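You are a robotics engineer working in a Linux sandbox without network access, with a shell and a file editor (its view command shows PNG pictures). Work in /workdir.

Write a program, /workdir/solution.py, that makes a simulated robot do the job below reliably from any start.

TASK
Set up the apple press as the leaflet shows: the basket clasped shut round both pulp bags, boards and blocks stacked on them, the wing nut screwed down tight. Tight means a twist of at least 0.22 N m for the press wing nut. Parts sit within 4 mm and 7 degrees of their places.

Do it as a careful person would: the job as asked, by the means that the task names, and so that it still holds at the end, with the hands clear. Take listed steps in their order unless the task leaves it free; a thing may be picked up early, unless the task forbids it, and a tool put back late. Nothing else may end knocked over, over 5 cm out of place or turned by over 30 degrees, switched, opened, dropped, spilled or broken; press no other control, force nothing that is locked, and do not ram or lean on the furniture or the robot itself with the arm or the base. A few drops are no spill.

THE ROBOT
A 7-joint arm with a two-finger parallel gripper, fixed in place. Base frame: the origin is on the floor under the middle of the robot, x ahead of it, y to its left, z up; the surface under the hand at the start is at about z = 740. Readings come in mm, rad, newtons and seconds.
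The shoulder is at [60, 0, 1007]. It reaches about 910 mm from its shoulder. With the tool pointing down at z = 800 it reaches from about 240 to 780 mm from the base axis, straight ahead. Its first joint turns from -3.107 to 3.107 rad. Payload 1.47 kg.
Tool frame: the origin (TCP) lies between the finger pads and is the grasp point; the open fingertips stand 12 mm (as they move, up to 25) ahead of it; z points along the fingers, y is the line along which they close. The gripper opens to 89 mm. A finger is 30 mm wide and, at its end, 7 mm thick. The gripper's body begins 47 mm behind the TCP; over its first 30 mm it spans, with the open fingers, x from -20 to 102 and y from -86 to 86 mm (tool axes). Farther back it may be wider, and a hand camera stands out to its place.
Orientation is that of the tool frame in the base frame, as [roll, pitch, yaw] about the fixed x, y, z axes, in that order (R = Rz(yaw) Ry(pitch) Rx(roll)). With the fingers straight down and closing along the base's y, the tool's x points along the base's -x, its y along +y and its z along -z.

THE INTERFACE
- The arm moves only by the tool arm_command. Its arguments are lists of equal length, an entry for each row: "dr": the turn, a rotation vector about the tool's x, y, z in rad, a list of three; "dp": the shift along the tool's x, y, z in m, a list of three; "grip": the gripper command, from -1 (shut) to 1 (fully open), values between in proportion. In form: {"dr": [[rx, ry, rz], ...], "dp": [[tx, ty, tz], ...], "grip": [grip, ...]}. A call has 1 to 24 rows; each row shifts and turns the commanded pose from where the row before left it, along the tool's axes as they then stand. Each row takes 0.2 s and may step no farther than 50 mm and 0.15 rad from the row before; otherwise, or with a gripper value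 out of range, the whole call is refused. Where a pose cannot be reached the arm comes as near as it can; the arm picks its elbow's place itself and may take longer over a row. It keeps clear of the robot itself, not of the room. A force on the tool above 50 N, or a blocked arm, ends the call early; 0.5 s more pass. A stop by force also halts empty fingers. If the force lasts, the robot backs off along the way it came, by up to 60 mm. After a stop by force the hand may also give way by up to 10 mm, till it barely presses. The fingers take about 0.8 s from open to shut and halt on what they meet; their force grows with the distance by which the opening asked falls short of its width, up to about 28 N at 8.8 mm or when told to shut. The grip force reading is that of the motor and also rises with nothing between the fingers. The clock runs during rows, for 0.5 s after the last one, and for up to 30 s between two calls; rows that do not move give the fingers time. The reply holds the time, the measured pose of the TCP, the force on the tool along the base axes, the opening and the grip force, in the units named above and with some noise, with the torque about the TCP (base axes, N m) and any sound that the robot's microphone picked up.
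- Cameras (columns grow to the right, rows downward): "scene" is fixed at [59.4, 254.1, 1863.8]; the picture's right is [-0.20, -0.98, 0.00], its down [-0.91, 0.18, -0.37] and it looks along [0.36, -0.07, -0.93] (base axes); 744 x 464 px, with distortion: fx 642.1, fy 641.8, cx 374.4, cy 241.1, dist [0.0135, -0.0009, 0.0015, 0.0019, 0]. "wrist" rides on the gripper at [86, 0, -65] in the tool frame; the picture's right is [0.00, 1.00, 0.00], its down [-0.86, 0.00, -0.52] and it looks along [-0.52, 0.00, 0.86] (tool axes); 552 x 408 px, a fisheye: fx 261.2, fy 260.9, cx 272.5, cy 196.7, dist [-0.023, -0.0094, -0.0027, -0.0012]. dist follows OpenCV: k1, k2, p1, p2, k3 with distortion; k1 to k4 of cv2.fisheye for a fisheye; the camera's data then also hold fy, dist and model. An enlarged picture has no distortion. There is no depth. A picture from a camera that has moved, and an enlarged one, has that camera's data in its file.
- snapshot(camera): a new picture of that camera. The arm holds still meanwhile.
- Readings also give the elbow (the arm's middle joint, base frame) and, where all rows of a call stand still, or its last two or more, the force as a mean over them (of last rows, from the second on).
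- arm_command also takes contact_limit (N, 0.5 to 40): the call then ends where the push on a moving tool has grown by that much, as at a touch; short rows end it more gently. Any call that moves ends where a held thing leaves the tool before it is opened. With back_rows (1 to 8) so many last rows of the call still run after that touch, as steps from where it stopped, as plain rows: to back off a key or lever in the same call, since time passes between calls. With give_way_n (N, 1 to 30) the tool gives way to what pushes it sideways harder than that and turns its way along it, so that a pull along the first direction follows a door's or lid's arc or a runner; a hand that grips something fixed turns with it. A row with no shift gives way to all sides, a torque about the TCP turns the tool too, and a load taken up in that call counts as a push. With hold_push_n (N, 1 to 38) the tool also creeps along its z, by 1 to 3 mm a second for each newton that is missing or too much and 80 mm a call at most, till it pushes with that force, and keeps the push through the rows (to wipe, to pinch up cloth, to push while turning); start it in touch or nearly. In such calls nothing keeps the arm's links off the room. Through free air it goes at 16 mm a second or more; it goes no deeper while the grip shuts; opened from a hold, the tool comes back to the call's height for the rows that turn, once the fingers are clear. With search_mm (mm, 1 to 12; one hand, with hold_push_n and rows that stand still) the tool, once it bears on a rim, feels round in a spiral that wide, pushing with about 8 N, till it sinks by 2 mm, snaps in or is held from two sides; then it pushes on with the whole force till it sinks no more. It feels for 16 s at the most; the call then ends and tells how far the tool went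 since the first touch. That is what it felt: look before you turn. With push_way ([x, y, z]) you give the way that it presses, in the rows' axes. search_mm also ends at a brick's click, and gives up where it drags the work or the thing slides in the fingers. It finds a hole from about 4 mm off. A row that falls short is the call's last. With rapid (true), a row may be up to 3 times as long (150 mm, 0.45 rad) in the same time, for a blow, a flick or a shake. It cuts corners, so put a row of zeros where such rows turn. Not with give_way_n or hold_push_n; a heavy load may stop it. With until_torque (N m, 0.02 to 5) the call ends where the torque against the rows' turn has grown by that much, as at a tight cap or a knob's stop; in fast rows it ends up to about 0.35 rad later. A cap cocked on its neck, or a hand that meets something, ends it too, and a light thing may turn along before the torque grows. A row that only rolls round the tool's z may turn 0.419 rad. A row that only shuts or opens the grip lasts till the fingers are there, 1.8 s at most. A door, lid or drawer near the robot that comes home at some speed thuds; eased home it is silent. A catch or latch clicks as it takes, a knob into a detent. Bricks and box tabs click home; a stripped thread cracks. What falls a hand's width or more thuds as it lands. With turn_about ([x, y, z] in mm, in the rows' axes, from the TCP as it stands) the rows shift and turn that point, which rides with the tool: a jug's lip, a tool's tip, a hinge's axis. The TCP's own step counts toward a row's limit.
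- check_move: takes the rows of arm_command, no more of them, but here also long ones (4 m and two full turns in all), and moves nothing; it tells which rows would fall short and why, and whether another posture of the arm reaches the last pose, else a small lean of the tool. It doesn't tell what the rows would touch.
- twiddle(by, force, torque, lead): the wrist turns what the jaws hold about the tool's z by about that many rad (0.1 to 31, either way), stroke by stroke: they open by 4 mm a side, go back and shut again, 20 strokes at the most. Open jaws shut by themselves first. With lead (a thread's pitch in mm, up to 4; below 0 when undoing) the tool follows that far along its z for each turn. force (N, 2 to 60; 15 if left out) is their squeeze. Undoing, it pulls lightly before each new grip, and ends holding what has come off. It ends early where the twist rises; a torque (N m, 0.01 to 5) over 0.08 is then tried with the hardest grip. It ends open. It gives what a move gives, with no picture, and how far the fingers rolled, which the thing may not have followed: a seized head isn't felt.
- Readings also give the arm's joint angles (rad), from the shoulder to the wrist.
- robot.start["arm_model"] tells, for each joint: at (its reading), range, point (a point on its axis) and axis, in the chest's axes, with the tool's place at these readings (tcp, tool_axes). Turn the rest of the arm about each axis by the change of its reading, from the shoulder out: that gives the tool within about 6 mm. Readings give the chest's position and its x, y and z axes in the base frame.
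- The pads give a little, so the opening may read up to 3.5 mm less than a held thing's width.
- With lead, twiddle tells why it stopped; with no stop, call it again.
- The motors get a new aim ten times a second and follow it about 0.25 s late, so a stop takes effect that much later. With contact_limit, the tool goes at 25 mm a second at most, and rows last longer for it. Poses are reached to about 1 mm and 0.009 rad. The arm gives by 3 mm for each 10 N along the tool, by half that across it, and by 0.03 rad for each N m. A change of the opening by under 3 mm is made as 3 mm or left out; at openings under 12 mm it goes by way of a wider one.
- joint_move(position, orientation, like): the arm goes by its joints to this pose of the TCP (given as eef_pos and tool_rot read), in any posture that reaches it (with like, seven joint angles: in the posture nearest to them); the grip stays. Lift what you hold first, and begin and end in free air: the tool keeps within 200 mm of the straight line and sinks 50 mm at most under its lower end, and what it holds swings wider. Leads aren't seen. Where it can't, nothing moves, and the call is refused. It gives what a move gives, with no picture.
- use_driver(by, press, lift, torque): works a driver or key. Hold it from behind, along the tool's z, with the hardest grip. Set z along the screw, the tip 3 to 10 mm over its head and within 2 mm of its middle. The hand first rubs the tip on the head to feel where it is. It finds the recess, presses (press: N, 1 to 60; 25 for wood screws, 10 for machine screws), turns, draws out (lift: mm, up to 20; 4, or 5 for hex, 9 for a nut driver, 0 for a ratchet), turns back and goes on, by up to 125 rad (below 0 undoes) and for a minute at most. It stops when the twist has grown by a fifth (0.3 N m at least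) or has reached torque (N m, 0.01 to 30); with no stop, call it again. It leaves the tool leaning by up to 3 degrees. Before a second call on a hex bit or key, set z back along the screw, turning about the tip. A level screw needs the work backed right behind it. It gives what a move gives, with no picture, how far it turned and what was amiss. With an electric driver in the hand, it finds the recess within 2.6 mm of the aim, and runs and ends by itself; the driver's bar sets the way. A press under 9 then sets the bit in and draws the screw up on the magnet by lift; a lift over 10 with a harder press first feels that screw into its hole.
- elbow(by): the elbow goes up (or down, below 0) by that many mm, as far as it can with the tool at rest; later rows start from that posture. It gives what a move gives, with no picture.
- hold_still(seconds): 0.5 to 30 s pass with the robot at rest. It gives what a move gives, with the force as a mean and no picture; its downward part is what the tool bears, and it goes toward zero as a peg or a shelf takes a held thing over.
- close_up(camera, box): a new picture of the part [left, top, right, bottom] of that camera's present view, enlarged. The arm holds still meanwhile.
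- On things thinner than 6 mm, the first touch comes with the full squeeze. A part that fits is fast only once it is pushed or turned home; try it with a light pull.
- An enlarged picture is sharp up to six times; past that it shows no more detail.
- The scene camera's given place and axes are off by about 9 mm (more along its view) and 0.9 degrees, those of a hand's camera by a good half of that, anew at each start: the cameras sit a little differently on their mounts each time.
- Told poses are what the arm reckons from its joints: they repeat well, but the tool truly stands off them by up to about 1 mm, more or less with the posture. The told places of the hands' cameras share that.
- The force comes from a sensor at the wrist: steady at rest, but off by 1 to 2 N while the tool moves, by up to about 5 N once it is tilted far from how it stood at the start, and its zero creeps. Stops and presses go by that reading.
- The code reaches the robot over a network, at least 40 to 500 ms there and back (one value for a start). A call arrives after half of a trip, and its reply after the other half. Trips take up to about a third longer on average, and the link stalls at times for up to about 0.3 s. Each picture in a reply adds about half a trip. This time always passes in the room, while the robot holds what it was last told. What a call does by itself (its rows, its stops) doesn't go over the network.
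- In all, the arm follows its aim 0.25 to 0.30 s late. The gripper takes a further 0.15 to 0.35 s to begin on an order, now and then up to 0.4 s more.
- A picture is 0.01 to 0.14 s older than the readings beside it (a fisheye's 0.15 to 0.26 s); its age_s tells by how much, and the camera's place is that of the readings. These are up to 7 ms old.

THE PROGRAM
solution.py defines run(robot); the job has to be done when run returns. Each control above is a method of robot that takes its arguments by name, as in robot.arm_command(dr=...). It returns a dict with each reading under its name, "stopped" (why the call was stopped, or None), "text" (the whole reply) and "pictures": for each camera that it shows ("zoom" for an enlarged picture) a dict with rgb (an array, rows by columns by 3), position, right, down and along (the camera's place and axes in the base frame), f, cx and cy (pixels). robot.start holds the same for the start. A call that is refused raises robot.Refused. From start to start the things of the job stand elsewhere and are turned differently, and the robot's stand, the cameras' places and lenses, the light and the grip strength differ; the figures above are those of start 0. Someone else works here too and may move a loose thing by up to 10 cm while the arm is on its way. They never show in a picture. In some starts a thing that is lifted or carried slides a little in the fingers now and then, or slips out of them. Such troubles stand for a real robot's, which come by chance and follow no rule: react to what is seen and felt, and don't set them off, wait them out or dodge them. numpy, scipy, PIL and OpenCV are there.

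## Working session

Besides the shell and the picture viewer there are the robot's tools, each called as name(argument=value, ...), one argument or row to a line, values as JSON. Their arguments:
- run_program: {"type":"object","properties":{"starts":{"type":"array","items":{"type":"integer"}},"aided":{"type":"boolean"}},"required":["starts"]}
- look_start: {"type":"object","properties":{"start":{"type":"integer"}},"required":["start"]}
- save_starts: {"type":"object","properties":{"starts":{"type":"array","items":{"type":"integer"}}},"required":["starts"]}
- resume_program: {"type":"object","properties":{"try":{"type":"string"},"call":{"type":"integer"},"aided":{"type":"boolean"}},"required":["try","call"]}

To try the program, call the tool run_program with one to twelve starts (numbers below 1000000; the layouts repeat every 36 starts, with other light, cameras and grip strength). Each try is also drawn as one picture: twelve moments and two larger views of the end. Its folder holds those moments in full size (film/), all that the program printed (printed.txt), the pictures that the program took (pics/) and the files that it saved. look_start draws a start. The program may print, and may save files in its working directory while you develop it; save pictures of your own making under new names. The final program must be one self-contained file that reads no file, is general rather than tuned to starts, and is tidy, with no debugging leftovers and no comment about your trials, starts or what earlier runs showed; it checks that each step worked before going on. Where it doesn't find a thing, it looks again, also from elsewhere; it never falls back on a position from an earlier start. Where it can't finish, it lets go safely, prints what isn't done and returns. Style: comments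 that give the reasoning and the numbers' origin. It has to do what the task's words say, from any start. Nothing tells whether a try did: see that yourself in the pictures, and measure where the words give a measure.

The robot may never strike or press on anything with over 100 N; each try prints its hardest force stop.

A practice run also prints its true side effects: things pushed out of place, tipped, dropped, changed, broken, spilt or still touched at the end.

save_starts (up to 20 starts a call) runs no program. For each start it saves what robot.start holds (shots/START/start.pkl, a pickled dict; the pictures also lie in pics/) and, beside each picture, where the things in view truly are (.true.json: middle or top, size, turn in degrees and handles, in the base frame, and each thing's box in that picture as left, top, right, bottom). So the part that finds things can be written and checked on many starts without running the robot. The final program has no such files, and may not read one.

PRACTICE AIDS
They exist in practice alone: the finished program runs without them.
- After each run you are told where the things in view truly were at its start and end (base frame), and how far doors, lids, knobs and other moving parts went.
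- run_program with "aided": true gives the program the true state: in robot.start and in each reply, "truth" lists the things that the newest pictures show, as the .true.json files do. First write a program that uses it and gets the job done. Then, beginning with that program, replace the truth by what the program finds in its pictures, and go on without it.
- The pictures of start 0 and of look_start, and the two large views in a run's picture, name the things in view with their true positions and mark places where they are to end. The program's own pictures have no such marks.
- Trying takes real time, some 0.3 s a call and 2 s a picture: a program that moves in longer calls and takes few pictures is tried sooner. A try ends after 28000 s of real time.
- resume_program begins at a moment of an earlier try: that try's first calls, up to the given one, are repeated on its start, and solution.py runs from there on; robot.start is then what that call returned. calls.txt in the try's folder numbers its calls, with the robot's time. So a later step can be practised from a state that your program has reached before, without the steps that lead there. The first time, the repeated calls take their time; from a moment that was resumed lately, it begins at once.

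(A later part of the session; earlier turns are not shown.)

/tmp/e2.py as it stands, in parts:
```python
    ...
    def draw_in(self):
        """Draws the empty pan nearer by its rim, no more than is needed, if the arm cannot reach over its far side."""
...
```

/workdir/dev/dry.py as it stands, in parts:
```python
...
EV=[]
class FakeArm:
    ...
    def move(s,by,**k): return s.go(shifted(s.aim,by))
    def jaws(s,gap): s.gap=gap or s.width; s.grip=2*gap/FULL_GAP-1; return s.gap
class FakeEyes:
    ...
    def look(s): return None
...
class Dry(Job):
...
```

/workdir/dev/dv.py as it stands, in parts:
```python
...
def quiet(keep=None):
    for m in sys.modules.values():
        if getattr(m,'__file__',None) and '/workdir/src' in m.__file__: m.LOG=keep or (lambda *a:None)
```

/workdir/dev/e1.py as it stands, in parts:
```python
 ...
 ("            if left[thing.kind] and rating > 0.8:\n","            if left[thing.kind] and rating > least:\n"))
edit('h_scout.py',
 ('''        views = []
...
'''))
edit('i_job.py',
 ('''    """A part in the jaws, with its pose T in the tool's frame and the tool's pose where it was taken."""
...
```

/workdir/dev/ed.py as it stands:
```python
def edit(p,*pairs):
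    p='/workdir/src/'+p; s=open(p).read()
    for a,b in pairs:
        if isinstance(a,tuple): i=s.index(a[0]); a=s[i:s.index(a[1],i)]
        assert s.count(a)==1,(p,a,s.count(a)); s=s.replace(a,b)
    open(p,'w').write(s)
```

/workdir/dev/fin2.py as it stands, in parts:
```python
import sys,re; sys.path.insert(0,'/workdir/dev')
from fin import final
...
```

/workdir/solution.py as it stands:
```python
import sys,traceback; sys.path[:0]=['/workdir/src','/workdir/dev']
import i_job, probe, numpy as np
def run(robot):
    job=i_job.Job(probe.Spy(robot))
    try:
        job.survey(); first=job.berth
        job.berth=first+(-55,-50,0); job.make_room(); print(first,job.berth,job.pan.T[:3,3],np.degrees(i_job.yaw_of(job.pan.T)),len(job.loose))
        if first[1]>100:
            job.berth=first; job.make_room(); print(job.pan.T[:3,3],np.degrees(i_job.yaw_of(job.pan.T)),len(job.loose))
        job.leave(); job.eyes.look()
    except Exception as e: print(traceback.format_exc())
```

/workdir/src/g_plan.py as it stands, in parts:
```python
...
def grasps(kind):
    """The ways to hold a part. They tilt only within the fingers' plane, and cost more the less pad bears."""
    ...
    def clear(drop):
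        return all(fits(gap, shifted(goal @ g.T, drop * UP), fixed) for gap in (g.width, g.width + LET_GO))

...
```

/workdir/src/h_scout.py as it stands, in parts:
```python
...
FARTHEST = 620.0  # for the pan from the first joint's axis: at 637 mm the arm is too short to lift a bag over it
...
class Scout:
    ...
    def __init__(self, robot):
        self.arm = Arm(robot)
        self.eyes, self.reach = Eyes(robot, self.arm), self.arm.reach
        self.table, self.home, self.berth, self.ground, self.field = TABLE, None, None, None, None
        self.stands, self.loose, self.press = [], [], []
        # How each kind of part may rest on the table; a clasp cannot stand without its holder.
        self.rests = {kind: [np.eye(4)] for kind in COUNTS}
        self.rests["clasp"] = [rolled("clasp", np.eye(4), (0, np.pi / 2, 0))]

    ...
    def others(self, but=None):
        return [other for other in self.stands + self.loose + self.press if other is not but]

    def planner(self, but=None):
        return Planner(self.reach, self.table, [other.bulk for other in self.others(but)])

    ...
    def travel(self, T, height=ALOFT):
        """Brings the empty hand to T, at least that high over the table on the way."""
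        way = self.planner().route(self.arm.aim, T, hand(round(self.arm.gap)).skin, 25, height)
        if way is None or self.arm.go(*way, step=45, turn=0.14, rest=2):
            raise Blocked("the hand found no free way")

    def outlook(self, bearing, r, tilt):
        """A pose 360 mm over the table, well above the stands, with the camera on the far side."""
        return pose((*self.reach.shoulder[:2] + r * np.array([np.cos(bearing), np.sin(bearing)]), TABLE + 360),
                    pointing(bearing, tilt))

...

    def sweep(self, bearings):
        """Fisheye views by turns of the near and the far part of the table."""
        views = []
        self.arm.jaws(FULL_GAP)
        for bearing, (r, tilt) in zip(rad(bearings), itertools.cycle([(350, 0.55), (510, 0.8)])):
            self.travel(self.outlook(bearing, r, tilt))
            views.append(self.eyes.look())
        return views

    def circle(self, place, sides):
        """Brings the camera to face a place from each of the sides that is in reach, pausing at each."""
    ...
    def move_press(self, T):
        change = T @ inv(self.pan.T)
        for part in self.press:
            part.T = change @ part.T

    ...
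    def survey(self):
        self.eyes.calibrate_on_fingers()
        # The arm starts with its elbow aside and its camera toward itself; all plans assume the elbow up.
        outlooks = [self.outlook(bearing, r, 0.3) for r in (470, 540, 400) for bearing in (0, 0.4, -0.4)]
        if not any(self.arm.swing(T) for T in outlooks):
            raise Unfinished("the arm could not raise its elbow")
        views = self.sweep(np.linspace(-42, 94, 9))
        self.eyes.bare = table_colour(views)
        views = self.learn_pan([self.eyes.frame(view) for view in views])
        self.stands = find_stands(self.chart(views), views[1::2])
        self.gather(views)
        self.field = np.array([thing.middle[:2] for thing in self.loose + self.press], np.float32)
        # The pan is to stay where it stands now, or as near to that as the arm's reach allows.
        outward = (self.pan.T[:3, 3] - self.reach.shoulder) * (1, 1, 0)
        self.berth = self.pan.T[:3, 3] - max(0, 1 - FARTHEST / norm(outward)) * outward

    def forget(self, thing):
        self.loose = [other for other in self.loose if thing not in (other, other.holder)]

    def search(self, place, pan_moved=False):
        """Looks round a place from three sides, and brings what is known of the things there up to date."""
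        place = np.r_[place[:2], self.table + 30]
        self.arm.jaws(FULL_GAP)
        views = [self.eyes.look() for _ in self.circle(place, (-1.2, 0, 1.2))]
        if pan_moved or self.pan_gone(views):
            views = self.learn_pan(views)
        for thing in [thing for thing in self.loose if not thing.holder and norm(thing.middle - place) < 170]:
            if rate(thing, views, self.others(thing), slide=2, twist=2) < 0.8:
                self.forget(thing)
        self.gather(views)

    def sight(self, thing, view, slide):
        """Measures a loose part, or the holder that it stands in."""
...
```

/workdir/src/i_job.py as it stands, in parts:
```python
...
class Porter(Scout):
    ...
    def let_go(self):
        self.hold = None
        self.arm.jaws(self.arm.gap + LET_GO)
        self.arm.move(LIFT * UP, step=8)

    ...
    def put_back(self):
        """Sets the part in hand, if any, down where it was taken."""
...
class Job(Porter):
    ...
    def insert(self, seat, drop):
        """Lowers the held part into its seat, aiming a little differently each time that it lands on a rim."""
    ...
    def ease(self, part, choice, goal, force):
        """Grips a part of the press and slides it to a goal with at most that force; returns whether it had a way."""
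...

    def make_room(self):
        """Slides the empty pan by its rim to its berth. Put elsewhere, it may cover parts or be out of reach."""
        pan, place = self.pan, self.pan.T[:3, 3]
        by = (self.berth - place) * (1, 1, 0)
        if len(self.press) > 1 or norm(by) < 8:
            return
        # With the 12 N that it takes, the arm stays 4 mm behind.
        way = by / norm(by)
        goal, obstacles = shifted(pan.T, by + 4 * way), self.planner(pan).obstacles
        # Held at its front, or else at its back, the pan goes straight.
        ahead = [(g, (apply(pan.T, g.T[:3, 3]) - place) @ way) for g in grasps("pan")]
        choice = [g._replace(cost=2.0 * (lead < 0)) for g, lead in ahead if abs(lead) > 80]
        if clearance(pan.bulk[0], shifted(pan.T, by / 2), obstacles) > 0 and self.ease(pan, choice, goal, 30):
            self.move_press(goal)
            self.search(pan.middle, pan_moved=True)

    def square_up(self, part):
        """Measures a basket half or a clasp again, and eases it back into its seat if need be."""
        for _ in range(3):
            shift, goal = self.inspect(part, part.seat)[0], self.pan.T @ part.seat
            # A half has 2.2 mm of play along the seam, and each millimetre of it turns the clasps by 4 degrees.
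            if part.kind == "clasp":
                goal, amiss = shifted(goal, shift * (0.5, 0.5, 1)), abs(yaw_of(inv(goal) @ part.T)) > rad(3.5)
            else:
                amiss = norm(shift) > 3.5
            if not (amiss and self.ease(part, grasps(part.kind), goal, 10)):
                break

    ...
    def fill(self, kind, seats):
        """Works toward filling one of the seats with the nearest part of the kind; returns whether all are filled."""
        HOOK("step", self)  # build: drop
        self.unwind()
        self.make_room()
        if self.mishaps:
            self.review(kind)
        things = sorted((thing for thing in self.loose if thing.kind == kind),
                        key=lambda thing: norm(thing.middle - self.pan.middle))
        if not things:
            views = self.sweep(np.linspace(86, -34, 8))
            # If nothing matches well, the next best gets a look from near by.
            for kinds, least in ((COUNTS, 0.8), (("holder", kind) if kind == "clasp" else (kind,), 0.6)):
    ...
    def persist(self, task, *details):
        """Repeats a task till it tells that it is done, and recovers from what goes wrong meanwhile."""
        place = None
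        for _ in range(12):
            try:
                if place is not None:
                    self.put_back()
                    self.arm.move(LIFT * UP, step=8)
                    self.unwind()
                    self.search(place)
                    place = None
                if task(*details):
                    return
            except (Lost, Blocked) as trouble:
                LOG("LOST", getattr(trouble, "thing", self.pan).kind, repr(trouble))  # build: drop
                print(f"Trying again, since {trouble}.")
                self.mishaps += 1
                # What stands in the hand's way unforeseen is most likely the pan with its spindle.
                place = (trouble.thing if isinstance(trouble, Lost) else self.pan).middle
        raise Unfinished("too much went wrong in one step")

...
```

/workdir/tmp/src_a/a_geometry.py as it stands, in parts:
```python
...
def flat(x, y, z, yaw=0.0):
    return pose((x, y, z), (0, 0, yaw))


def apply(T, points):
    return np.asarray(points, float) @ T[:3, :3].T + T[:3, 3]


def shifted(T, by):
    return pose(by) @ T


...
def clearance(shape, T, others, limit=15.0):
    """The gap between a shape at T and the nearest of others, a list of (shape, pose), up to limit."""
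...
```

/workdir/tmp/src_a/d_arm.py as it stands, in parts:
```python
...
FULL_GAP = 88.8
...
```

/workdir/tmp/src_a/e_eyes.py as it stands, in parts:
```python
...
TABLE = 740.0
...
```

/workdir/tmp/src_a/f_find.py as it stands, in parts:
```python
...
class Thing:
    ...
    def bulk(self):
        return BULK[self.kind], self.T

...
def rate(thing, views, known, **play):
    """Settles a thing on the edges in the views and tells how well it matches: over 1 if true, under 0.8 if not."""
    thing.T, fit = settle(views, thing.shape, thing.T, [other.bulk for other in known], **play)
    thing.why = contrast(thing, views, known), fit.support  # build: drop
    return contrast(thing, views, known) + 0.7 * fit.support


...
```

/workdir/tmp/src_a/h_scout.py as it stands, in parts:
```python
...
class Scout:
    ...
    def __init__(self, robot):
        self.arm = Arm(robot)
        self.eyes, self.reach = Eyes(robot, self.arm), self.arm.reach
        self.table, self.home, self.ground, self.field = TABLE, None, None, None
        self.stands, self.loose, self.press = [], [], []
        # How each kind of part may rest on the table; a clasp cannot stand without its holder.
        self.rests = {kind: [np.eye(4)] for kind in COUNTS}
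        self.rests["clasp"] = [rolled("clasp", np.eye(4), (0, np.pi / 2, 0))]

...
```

```bash
cd /workdir; cat > /tmp/e7.py <<'E'
import sys; sys.path.insert(0,'/workdir/dev')
from ed import edit
import re
s=open('/workdir/src/i_job.py').read()
a=s.index("    def make_room(self):"); b=s.index("    def square_up(self, part):")
new='''    def draw_in(self):
        """Pulls the pan nearer by its rim while it is empty, if it stands too far out for the arm to fill it."""
        pan, obstacles = self.pan, self.planner(self.pan).obstacles
        for aside in rad([0, 25, -25, 50, -50]):
            inward = (self.reach.shoulder - pan.T[:3, 3]) * (1, 1, 0)
            excess, way = norm(inward) - FARTHEST, apply(flat(0, 0, 0, aside), inward / norm(inward))
            if len(self.press) > 1 or excess < 8:
                return
            # With the 12 N that it takes, the arm stays 4 mm behind. Held at its front, the pan goes straight.
            halfway, goal = (shifted(pan.T, share * (excess / np.cos(aside) + 4) * way) for share in (0.5, 1))
            front = [g for g in grasps("pan") if pan.T[:3, :3] @ g.T[:3, 3] @ way > 75]
            free = all(clearance(pan.bulk[0], T, obstacles) > 0 for T in (halfway, goal))
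            if free and self.ease(pan, front, goal, 30):
                self.search(pan.middle, pan_moved=True)

'''
open('/workdir/src/i_job.py','w').write(s[:a]+new+s[b:])
edit('i_job.py',("self.make_room()","self.draw_in()"))
edit('h_scout.py',
("self.table, self.home, self.berth, self.ground, self.field = TABLE, None, None, None, None","self.table, self.home, self.ground, self.field = TABLE, None, None, None"),
('''        # The pan is to stay where it stands now, or as near to that as the arm's reach allows.
        outward = (self.pan.T[:3, 3] - self.reach.shoulder) * (1, 1, 0)
        self.berth = self.pan.T[:3, 3] - max(0, 1 - FARTHEST / norm(outward)) * outward
''',''),
('''    def sweep(self, bearings):
        """Fisheye views by turns of the near and the far part of the table."""
        views = []
        self.arm.jaws(FULL_GAP)
''','''    def wide_view(self):
        """A fisheye view between the open fingers. They open only up here, since their links swing far out."""
        if self.arm.grip < 1:
            self.arm.jaws(FULL_GAP)
        return self.eyes.look()

    def sweep(self, bearings):
        """Wide views by turns of the near and the far part of the table."""
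        views = []
'''),
('''            self.travel(self.outlook(bearing, r, tilt))
            views.append(self.eyes.look())''','''            self.travel(self.outlook(bearing, r, tilt))
            views.append(self.wide_view())'''),
('''        self.arm.jaws(FULL_GAP)
        views = [self.eyes.look() for _ in self.circle(place, (-1.2, 0, 1.2))]''','''        views = [self.wide_view() for _ in self.circle(place, (-1.2, 0, 1.2))]'''),
('''        for thing in [thing for thing in self.loose if not thing.holder and norm(thing.middle - place) < 170]:
            if rate(thing, views, self.others(thing), slide=2, twist=2) < 0.8:
                self.forget(thing)
''','''        for thing in [thing for thing in self.loose if not thing.holder and norm(thing.middle - place) < 170]:
            # A neighbour needs less proof: it has no reason to have moved, and must not be forgotten as an obstacle.
            least = 0.8 if norm((thing.middle - place)[:2]) < 15 else 0.6
            if rate(thing, views, self.others(thing), slide=2, twist=2) < least:
                self.forget(thing)
'''))
E
python /tmp/e7.py; grep -n "berth" src/*.py dev/dry.py dev/probe.py | cut -c1-150; sed -n 1,152p src/e_eyes.py
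```

```text
dev/dry.py:30:        s.arm.go(s.outlook(1.5,350,.55)); o=(s.pan.T[:3,3]-s.reach.shoulder)*(1,1,0); s.berth=s.pan.T[:3,3]-max(0,1-FARTHEST/norm(o))*o
from d_arm import *  # build: drop


# ---------------------------------------------------------------- the hand camera

WOOD, IRON, BLACK, STEEL, BARE, WARM_WOOD = range(6)
TABLE = 740.0


def ramp(value, none, full):
    return np.clip((value - none) / (full - none), 0, 1)


def table_colour(views, like=None):
    """The usual tones of the table round the spots under the camera, of all that shows there in a colour like that."""
    tones = []
    for view in views:
        around = np.mgrid[-240:241:10, -240:241:10].reshape(2, -1).T + view.T[:2, 3]
        pixels = view.pixels(apply(inv(view.T), level(around[norm(around, axis=1) > 330], TABLE)))
        column, row = pixels[view.holds(pixels)].astype(int).T
        tones.append(view.tones[row, column])
    tones = np.concatenate(tones)
    if like is None:
        # The table is less red than the floor beside it and than nearly all things on it.
        like = np.median(tones[tones[:, 1] < np.percentile(tones[:, 1], 40)], axis=0)
    tones = tones[norm(tones[:, 1:] - like[1:], axis=1) < 0.15]
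    return np.median(tones, axis=0) if len(tones) > 100 else like


def materials(view, pixels):
    """How far some pixels, given as an index, look like each material, judged against the bare table's tones."""
    light, red, blue = (view.tones[pixels] - view.bare).T
    # In these units bags are 0.4 warmer than the table and wood 0.5 to 1; red paint is 0.8 redder or
    # more and the boards 0.5; the plate is 0.8 darker and, unlike a shadow, 0.35 cooler. The table in
    # a stand's shade may be as warm as a bag, so wood is also told by a stricter measure.
    warm, iron = red - blue, ramp(red, 0.55, 0.8)
    cool = ramp(warm, -0.08, -0.22)
    return np.array([ramp(warm, 0.12, 0.3) * (1 - iron), iron, ramp(light, -0.3, -0.55) * cool,
                     np.maximum(cool, ramp(light, 0.2, 0.35) * (warm < 0.15)) * (light > -0.4),
                     ramp(np.abs(warm + 0.04), 0.3, 0.2), ramp(warm, 0.3, 0.48) * (1 - iron)])


def term(view, shape, place, screens=()):
    """A Fit term from poses in the base frame: place(x) for the shape, (shape, pose) pairs for the screens."""
    back = inv(view.T)
    return view, shape, lambda x: back @ place(x), [(other, back @ U) for other, U in screens]


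def settle(views, shape, T, others=(), slide=4.0, twist=5.0, widely=False):
    """Fits a thing that rests on a level support, within about slide mm and twist degrees: (pose, Fit)."""
    pivot = apply(T, shape.middle)

    def moved(x):
        return nudged(T, pivot, (x[0], x[1], 0), (0, 0, rad(x[2])))

    task = ([term(view, shape, moved, others) for view in views], [slide, slide, twist],
            2.5 * max(slide, rad(twist) * shape.radius / 2))
    fit = fit_widely(*task, 3) if widely else Fit(*task)
    return moved(fit.x), fit


class Eyes:
    """Takes pictures with the hand camera and learns how it truly sits on its mount."""

    def __init__(self, robot, arm):
        self.robot, self.arm = robot, arm
        self.mount = inv(arm.T) @ View(robot.start["pictures"]["wrist"]).told
        self.nudge, self.bare, self.fingers = np.eye(4), None, []
        self.first = self._view(robot.start["pictures"]["wrist"])
        self.bare = table_colour([self.first])

    def _view(self, picture):
        view = View(picture)
        # The told places of camera and TCP differ by about 1 mm, and it is the TCP's that moves go by.
        view.tool, view.gap = pose(self.arm.T[:3, 3], (view.told @ inv(self.mount))[:3, :3]), self.arm.gap
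        view.told = view.tool @ self.mount
        view.number = KEEP({**picture, 'arm': self.arm.T}, view.gap)  # build: drop
        return self.frame(view)

    def frame(self, view):
        """Gives a view its true camera pose as far as known, a mask of what the hand covers, and the table's tones."""
        fingers, palm = jaws(view.gap)
        view.T = view.told @ self.nudge
        view.covered = cv2.dilate(view.silhouette(fingers + palm, inv(self.mount @ self.nudge)), np.ones((7, 7)))
        view.bare = self.bare if view.fisheye is None else table_colour([view], self.bare)
        return view

    def look(self):
        return self._view(self.robot.snapshot(camera="wrist")["pictures"]["wrist"])

    def zoom(self, points):
        """An enlarged picture of points in the base frame, with a border of 12 fisheye pixels."""
        size = np.array(self.first.rgb.shape[1::-1])
        pixels = self.first.pixels(apply(inv(self.arm.T @ self.mount @ self.nudge), points)).clip(0, size)
        # Nothing shows below the palm's edge.
        palm = self.first.pixels(apply(inv(self.mount @ self.nudge), [(25, 0, -47)]))[0, 1]
        pixels[:, 1] = np.minimum(pixels[:, 1], palm)
        # Enlarging is sharp up to six times, that is down to a box of 92 pixels.
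        half = np.clip(np.ptp(pixels, axis=0).max() / 2 + 12, 46, 180)
        middle = ((pixels.min(0) + pixels.max(0)) / 2).clip(half, size - half)
        reply = self.robot.close_up(camera="wrist", box=np.r_[middle - half, middle + half].astype(int).tolist())
        return self._view(reply["pictures"]["zoom"])

    def facing(self, target, yaw, tilt, distance):
        """The tool pose that has the target in the middle of the picture, that far from the camera."""
        R = pointing(yaw, tilt)
        return pose(target - R @ apply(self.mount, (0, 0, distance)), R)

    def _finger_terms(self, nudge):
        return [(view, shape, lambda x: inv(self.mount @ nudge(x)), ()) for view, shape in self.fingers]

    def calibrate_on_fingers(self):
        """Finds the camera's place on the hand from the fingers at three openings."""
        for gap in (16, 44, FULL_GAP):
            fingers, palm = jaws(self.arm.jaws(gap))
            view = self.zoom(apply(self.arm.T, np.concatenate(fingers)))
            view.covered[:] = 0
            self.fingers.append((view, Shape([(layer, DARK) for layer in fingers], fillers=palm, step=1.5)))
        # The mount is off by about 5 mm and half a degree; along the view it may be several times that.
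        starts = [pose((0, 0, z)) for z in (-21, -14, -7, 0, 7, 14, 21)]
        fits = [Fit(self._finger_terms(lambda x: start @ pose(x[:3], x[3:])), [4, 4, 4, 0.006, 0.006, 0.006], 12)
                for start in starts]
        start, fit = max(zip(starts, fits), key=lambda entry: entry[1].support)
        self.nudge = start @ pose(fit.x[:3], fit.x[3:])
        LOG("fingers", self.nudge[:3, 3], turn_of(self.nudge) * 200, f"{fit.support:.2f}")  # build: drop

    def calibrate_on_pan(self, views, T, fine):
        """Finds the camera's turn from views of the pan, whose height is known; returns its pose and the Fit.

        The focal length may be off by up to 1 %, which acts like a stretch along the line of sight.
        Turning and stretching about the fingertips leaves what they have shown untouched.
        """
        nudge, pivot = self.nudge, apply(inv(self.mount @ self.nudge), 20 * UP)

        def turned(x):
            return nudge @ pose(pivot + x[:3], x[3:6]) @ np.diag([1, 1, 1 + x[6], 1]) @ pose(-pivot)

        def moved(x):
            return shifted(T, (*x[7:9], 0)) @ flat(0, 0, 0, x[9])

        terms = [(view, SHAPE["pan"], lambda x, view=view: inv(view.told @ turned(x)) @ moved(x), ()) for view in views]
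        if fine:
            fit = Fit(terms + self._finger_terms(turned), [0.2, 0.2, 0.5, 0.003, 0.003, 0.003, 0.003, 1, 1, 0.012], 3)
        else:
            # The fingers tell least about the camera's nod, so the search starts from three of those.
            fit = max((Fit(terms, [0.01, 0.01, 0.01, 0.008, 0.008, 0.004, 0.005, 5, 5, 0.001], 15, nod * np.eye(10)[3])
                       for nod in (-0.015, 0, 0.015)), key=lambda fit: fit.support)
        self.nudge = turned(fit.x)
        for view in views:
            self.frame(view)
        LOG("pan", self.nudge[:3, 3], turn_of(self.nudge) * 200, f"f {norm(self.nudge[:3, 2]) * 100 - 100:.2f}", moved(fit.x)[:3, 3], f"{np.degrees(yaw_of(moved(fit.x))):.1f} {fit.support:.2f}")  # build: drop
        return moved(fit.x), fit
```

```bash
cd /workdir; cat > /tmp/e8.py <<'E'
import sys; sys.path.insert(0,'/workdir/dev')
from ed import edit
edit('i_job.py',('''            if free and self.ease(pan, front, goal, 30):
''','''            if free and self.ease(pan, front, goal, 30):
                self.move_press(goal)
'''),
('''                    self.put_back()
                    self.arm.move(LIFT * UP, step=8)
''','''                    self.put_back()
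                    self.let_go()
'''))
E
python /tmp/e8.py; sed -i 's/; o=(s.pan.T\[:3,3\]-s.reach.shoulder)\*(1,1,0); s.berth=.*$//' dev/dry.py
cat > dev/t70.py <<'E'
"""can a pan that was moved outward be pulled in?"""
from dry import *
quiet()
for seed in map(int,sys.argv[1:]):
    out=[]
    for lay in range(34):
        job=Dry(lay,'f',seed); EV.clear(); r=lambda:norm((job.reach.shoulder-job.pan.T[:3,3])[:2]); d=r()
        if d<628: continue
        try: job.draw_in()
        except Exception as e: EV.append(repr(e))
        out.append(f'{lay}:{d:.0f}>{r():.0f}'+('!'+str(EV) if r()>628 else ''))
    print(*out,flush=True)
E
cd dev; export OMP_NUM_THREADS=1; (timeout 500 python t70.py 1 3 > /tmp/a1.txt 2>&1 &) ; timeout 500 python t70.py 2 4; sleep 20; cat /tmp/a1.txt
```

```text
1:720>616 6:702>618 11:634>616 20:660>617 22:653>616 27:664>616 29:640>616
1:702>626 6:647>617 11:636>616 20:645>617 26:645>616 27:653>616
1:674>616 6:673>617 20:639>616 27:645>616 29:628>616
1:699>616 5:629>616 6:651>617 11:630>616 20:630>616 22:639>616 27:673>616
```

```bash
cd /workdir; python dev/build.py solution.py; awk 'length>120' solution.py; python dev/unused.py solution.py; wc solution.py; grep -n "LOG\|HOOK\|TRUE(\|KEEP\|build:" solution.py; python -c "
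import ast;ast.parse(open('solution.py').read())"; cp solution.py tmp/final_v2.py; rm -rf tmp/src_ctx14; cp -r src tmp/src_ctx14; diff tmp/final_v1.py solution.py | head -300; ps aux | grep -c "dry.py\|t70"
```

```text
2310 lines, longest 120
local leave_out clear 914
local leave_out clear 913
  2310  15621 120903 solution.py
219c219
< HEIGHT = dict(basket=94.0, clasp=50.0, bag=88.0, board=14.0, block=20.0, plate=16.0, nut=24.0)
---
> HEIGHT = dict(pan=57.0, basket=94.0, clasp=50.0, bag=88.0, board=14.0, block=20.0, plate=16.0, nut=24.0)
1134c1134,1138
<         if kind == "basket":
---
>         if kind == "pan" and not tilt:
>             # By its 3 mm rim, clear of the spout, which may be on either side.
>             for off in rad(22.5 * np.r_[1:8, 9:16]):
>                 found.append(grasp(0, apply(flat(0, 0, 0, off), (0, 89.5, top - 10)), yaw + off, 0, 3, 6))
>         elif kind == "basket":
1176a1181,1184
>     if kind == "clasp":
>         # From straight above where it lies, with the fingertips just off the table.
>         for yaw, tilt in itertools.product((0, np.pi), (np.pi / 2, -np.pi / 2)):
>             found.append(grasp(4, (0, 0, 38) + 1.5 * pointing(yaw, tilt)[:, 2], yaw, tilt, 20, 7))
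1373a1382
> FARTHEST = 620.0  # for the pan from the first joint's axis: at 637 mm the arm is too short to lift a bag over it
1394a1404
>         super().__init__(f"the {thing.kind} was not where it was thought to be")
1444a1455,1460
>     def wide_view(self):
>         """A fisheye view between the open fingers. They open only up here, since their links swing far out."""
>         if self.arm.grip < 1:
>             self.arm.jaws(FULL_GAP)
>         return self.eyes.look()
> 
1446c1462
<         """Fisheye views by turns of the near and the far part of the table."""
---
>         """Wide views by turns of the near and the far part of the table."""
1448d1463
<         self.arm.jaws(FULL_GAP)
1451c1466
<             views.append(self.eyes.look())
---
>             views.append(self.wide_view())
1569c1584
<     def search(self, place):
---
>     def search(self, place, pan_moved=False):
1572,1574c1587,1588
<         self.arm.jaws(FULL_GAP)
<         views = [self.eyes.look() for _ in self.circle(place, (-1.2, 0, 1.2))]
<         if self.pan_gone(views):
---
>         views = [self.wide_view() for _ in self.circle(place, (-1.2, 0, 1.2))]
>         if pan_moved or self.pan_gone(views):
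1577c1591,1593
<             if rate(thing, views, self.others(thing), slide=2, twist=2) < 0.8:
---
>             # A neighbour needs less proof: it has no reason to have moved, and must not be forgotten as an obstacle.
>             least = 0.8 if norm((thing.middle - place)[:2]) < 15 else 0.6
>             if rate(thing, views, self.others(thing), slide=2, twist=2) < least:
1700c1716
<         for _ in range(4):
---
>         for _ in range(8):
1706,1707c1722,1723
<             # Only a steeply tilted hand comes near the straight wrist at which the arm flips.
<             if abs(heading(ends[0])[1]) < 0.4 or planner.route(*ends, Hold(thing, g).body, 14, 25):
---
>             # Between two good poses, the wrist may have to flip, or the arm be too short to pass over the spindle.
>             if planner.route(*ends, Hold(thing, g).body, 14, 25):
1716a1733
>             print(f"The {thing.kind} slipped out of the fingers.")
1766,1771c1783,1789
<     def way_to(self, T):
<         """A low way for the tool with its part to T."""
<         way = self.planner(self.hold.thing).route(self.arm.aim, T, self.hold.body, 14, 25)
<         if way is None:
<             raise Blocked(f"no way to carry the {self.hold.thing.kind} was found")
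<         return way
---
>     def way_to(self, *ends):
>         """A low way for the tool with its part, to the first of some poses that has one."""
>         planner = self.planner(self.hold.thing)
>         for T in ends:
>             if way := planner.route(self.arm.aim, T, self.hold.body, 14, 25):
>                 return way
>         raise Blocked(f"no way to carry the {self.hold.thing.kind} was found")
1781c1799
<     def carry(self, goal):
---
>     def carry(self, goals):
1783c1801
<         way = self.way_to(goal @ inv(self.hold.T))
---
>         way = self.way_to(*(goal @ inv(self.hold.T) for goal in goals))
1827a1846,1849
>             if thing.kind == "clasp":
>                 # It will have to be taken aslant, which needs much room on its head's side.
>                 goals = [T for T in goals if self.planner(thing).plan(
>                     Thing("clasp", T), grasps("clasp"), [T], LIFT * UP, self.solids(thing), 0)]
2030a2053,2079
>     def ease(self, part, choice, goal, force):
>         """Grips a part of the press and slides it to a goal with at most that force; returns whether it had a way."""
>         g = self.reach_for(part, choice, goal)
>         if g is None:
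>             return False
>         if not self.arm.go(part.T @ g.T, step=4, contact_limit=5):
>             self.arm.jaws(0)
>             self.arm.go(goal @ g.T, step=2, turn=0.03, rest=2, contact_limit=force)
>         self.let_go()
>         return True
> 
>     def draw_in(self):
>         """Pulls the pan nearer by its rim while it is empty, if it stands too far out for the arm to fill it."""
>         pan, obstacles = self.pan, self.planner(self.pan).obstacles
>         for aside in rad([0, 25, -25, 50, -50]):
>             inward = (self.reach.shoulder - pan.T[:3, 3]) * (1, 1, 0)
>             excess, way = norm(inward) - FARTHEST, apply(flat(0, 0, 0, aside), inward / norm(inward))
>             if len(self.press) > 1 or excess < 8:
>                 return
>             # With the 12 N that it takes, the arm stays 4 mm behind. Held at its front, the pan goes straight.
>             halfway, goal = (shifted(pan.T, share * (excess / np.cos(aside) + 4) * way) for share in (0.5, 1))
>             front = [g for g in grasps("pan") if pan.T[:3, :3] @ g.T[:3, 3] @ way > 75]
>             free = all(clearance(pan.bulk[0], T, obstacles) > 0 for T in (halfway, goal))
>             if free and self.ease(pan, front, goal, 30):
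>                 self.move_press(goal)
>                 self.search(pan.middle, pan_moved=True)
> 
2040,2041c2089
<             g = amiss and self.reach_for(part, grasps(part.kind), goal)
<             if not g:
---
>             if not (amiss and self.ease(part, grasps(part.kind), goal, 10)):
2043,2046d2090
<             if not self.arm.go(part.T @ g.T, step=4, contact_limit=5):
<                 self.arm.jaws(0)
<                 self.arm.go(goal @ g.T, step=2, turn=0.03, rest=2, contact_limit=10)
<             self.let_go()
2055,2056c2099,2100
<     def waiting_place(self, thing, plan):
<         """Where a part is brought first: beside its seat, as far as the hand has room and the arm reaches."""
---
>     def waiting_places(self, thing, plan):
>         """Where a part may be brought first: beside its seat, as far as the hand has room and the arm reaches."""
2064,2065c2108,2109
<                 return T
<         return hover
---
>                 yield T
>         yield hover
2098c2142
<         self.carry(self.waiting_place(thing, plan))
---
>         self.carry(self.waiting_places(thing, plan))
2131a2176
>                 print(f"The nut is tight, at {min(twists[-2:]):.2f} N m.")
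2183a2229
>         self.draw_in()
2224c2270
<                     self.arm.move(LIFT * UP, step=8)
---
>                     self.let_go()
2230a2277
>                 print(f"Trying again, since {trouble}.")
1
```

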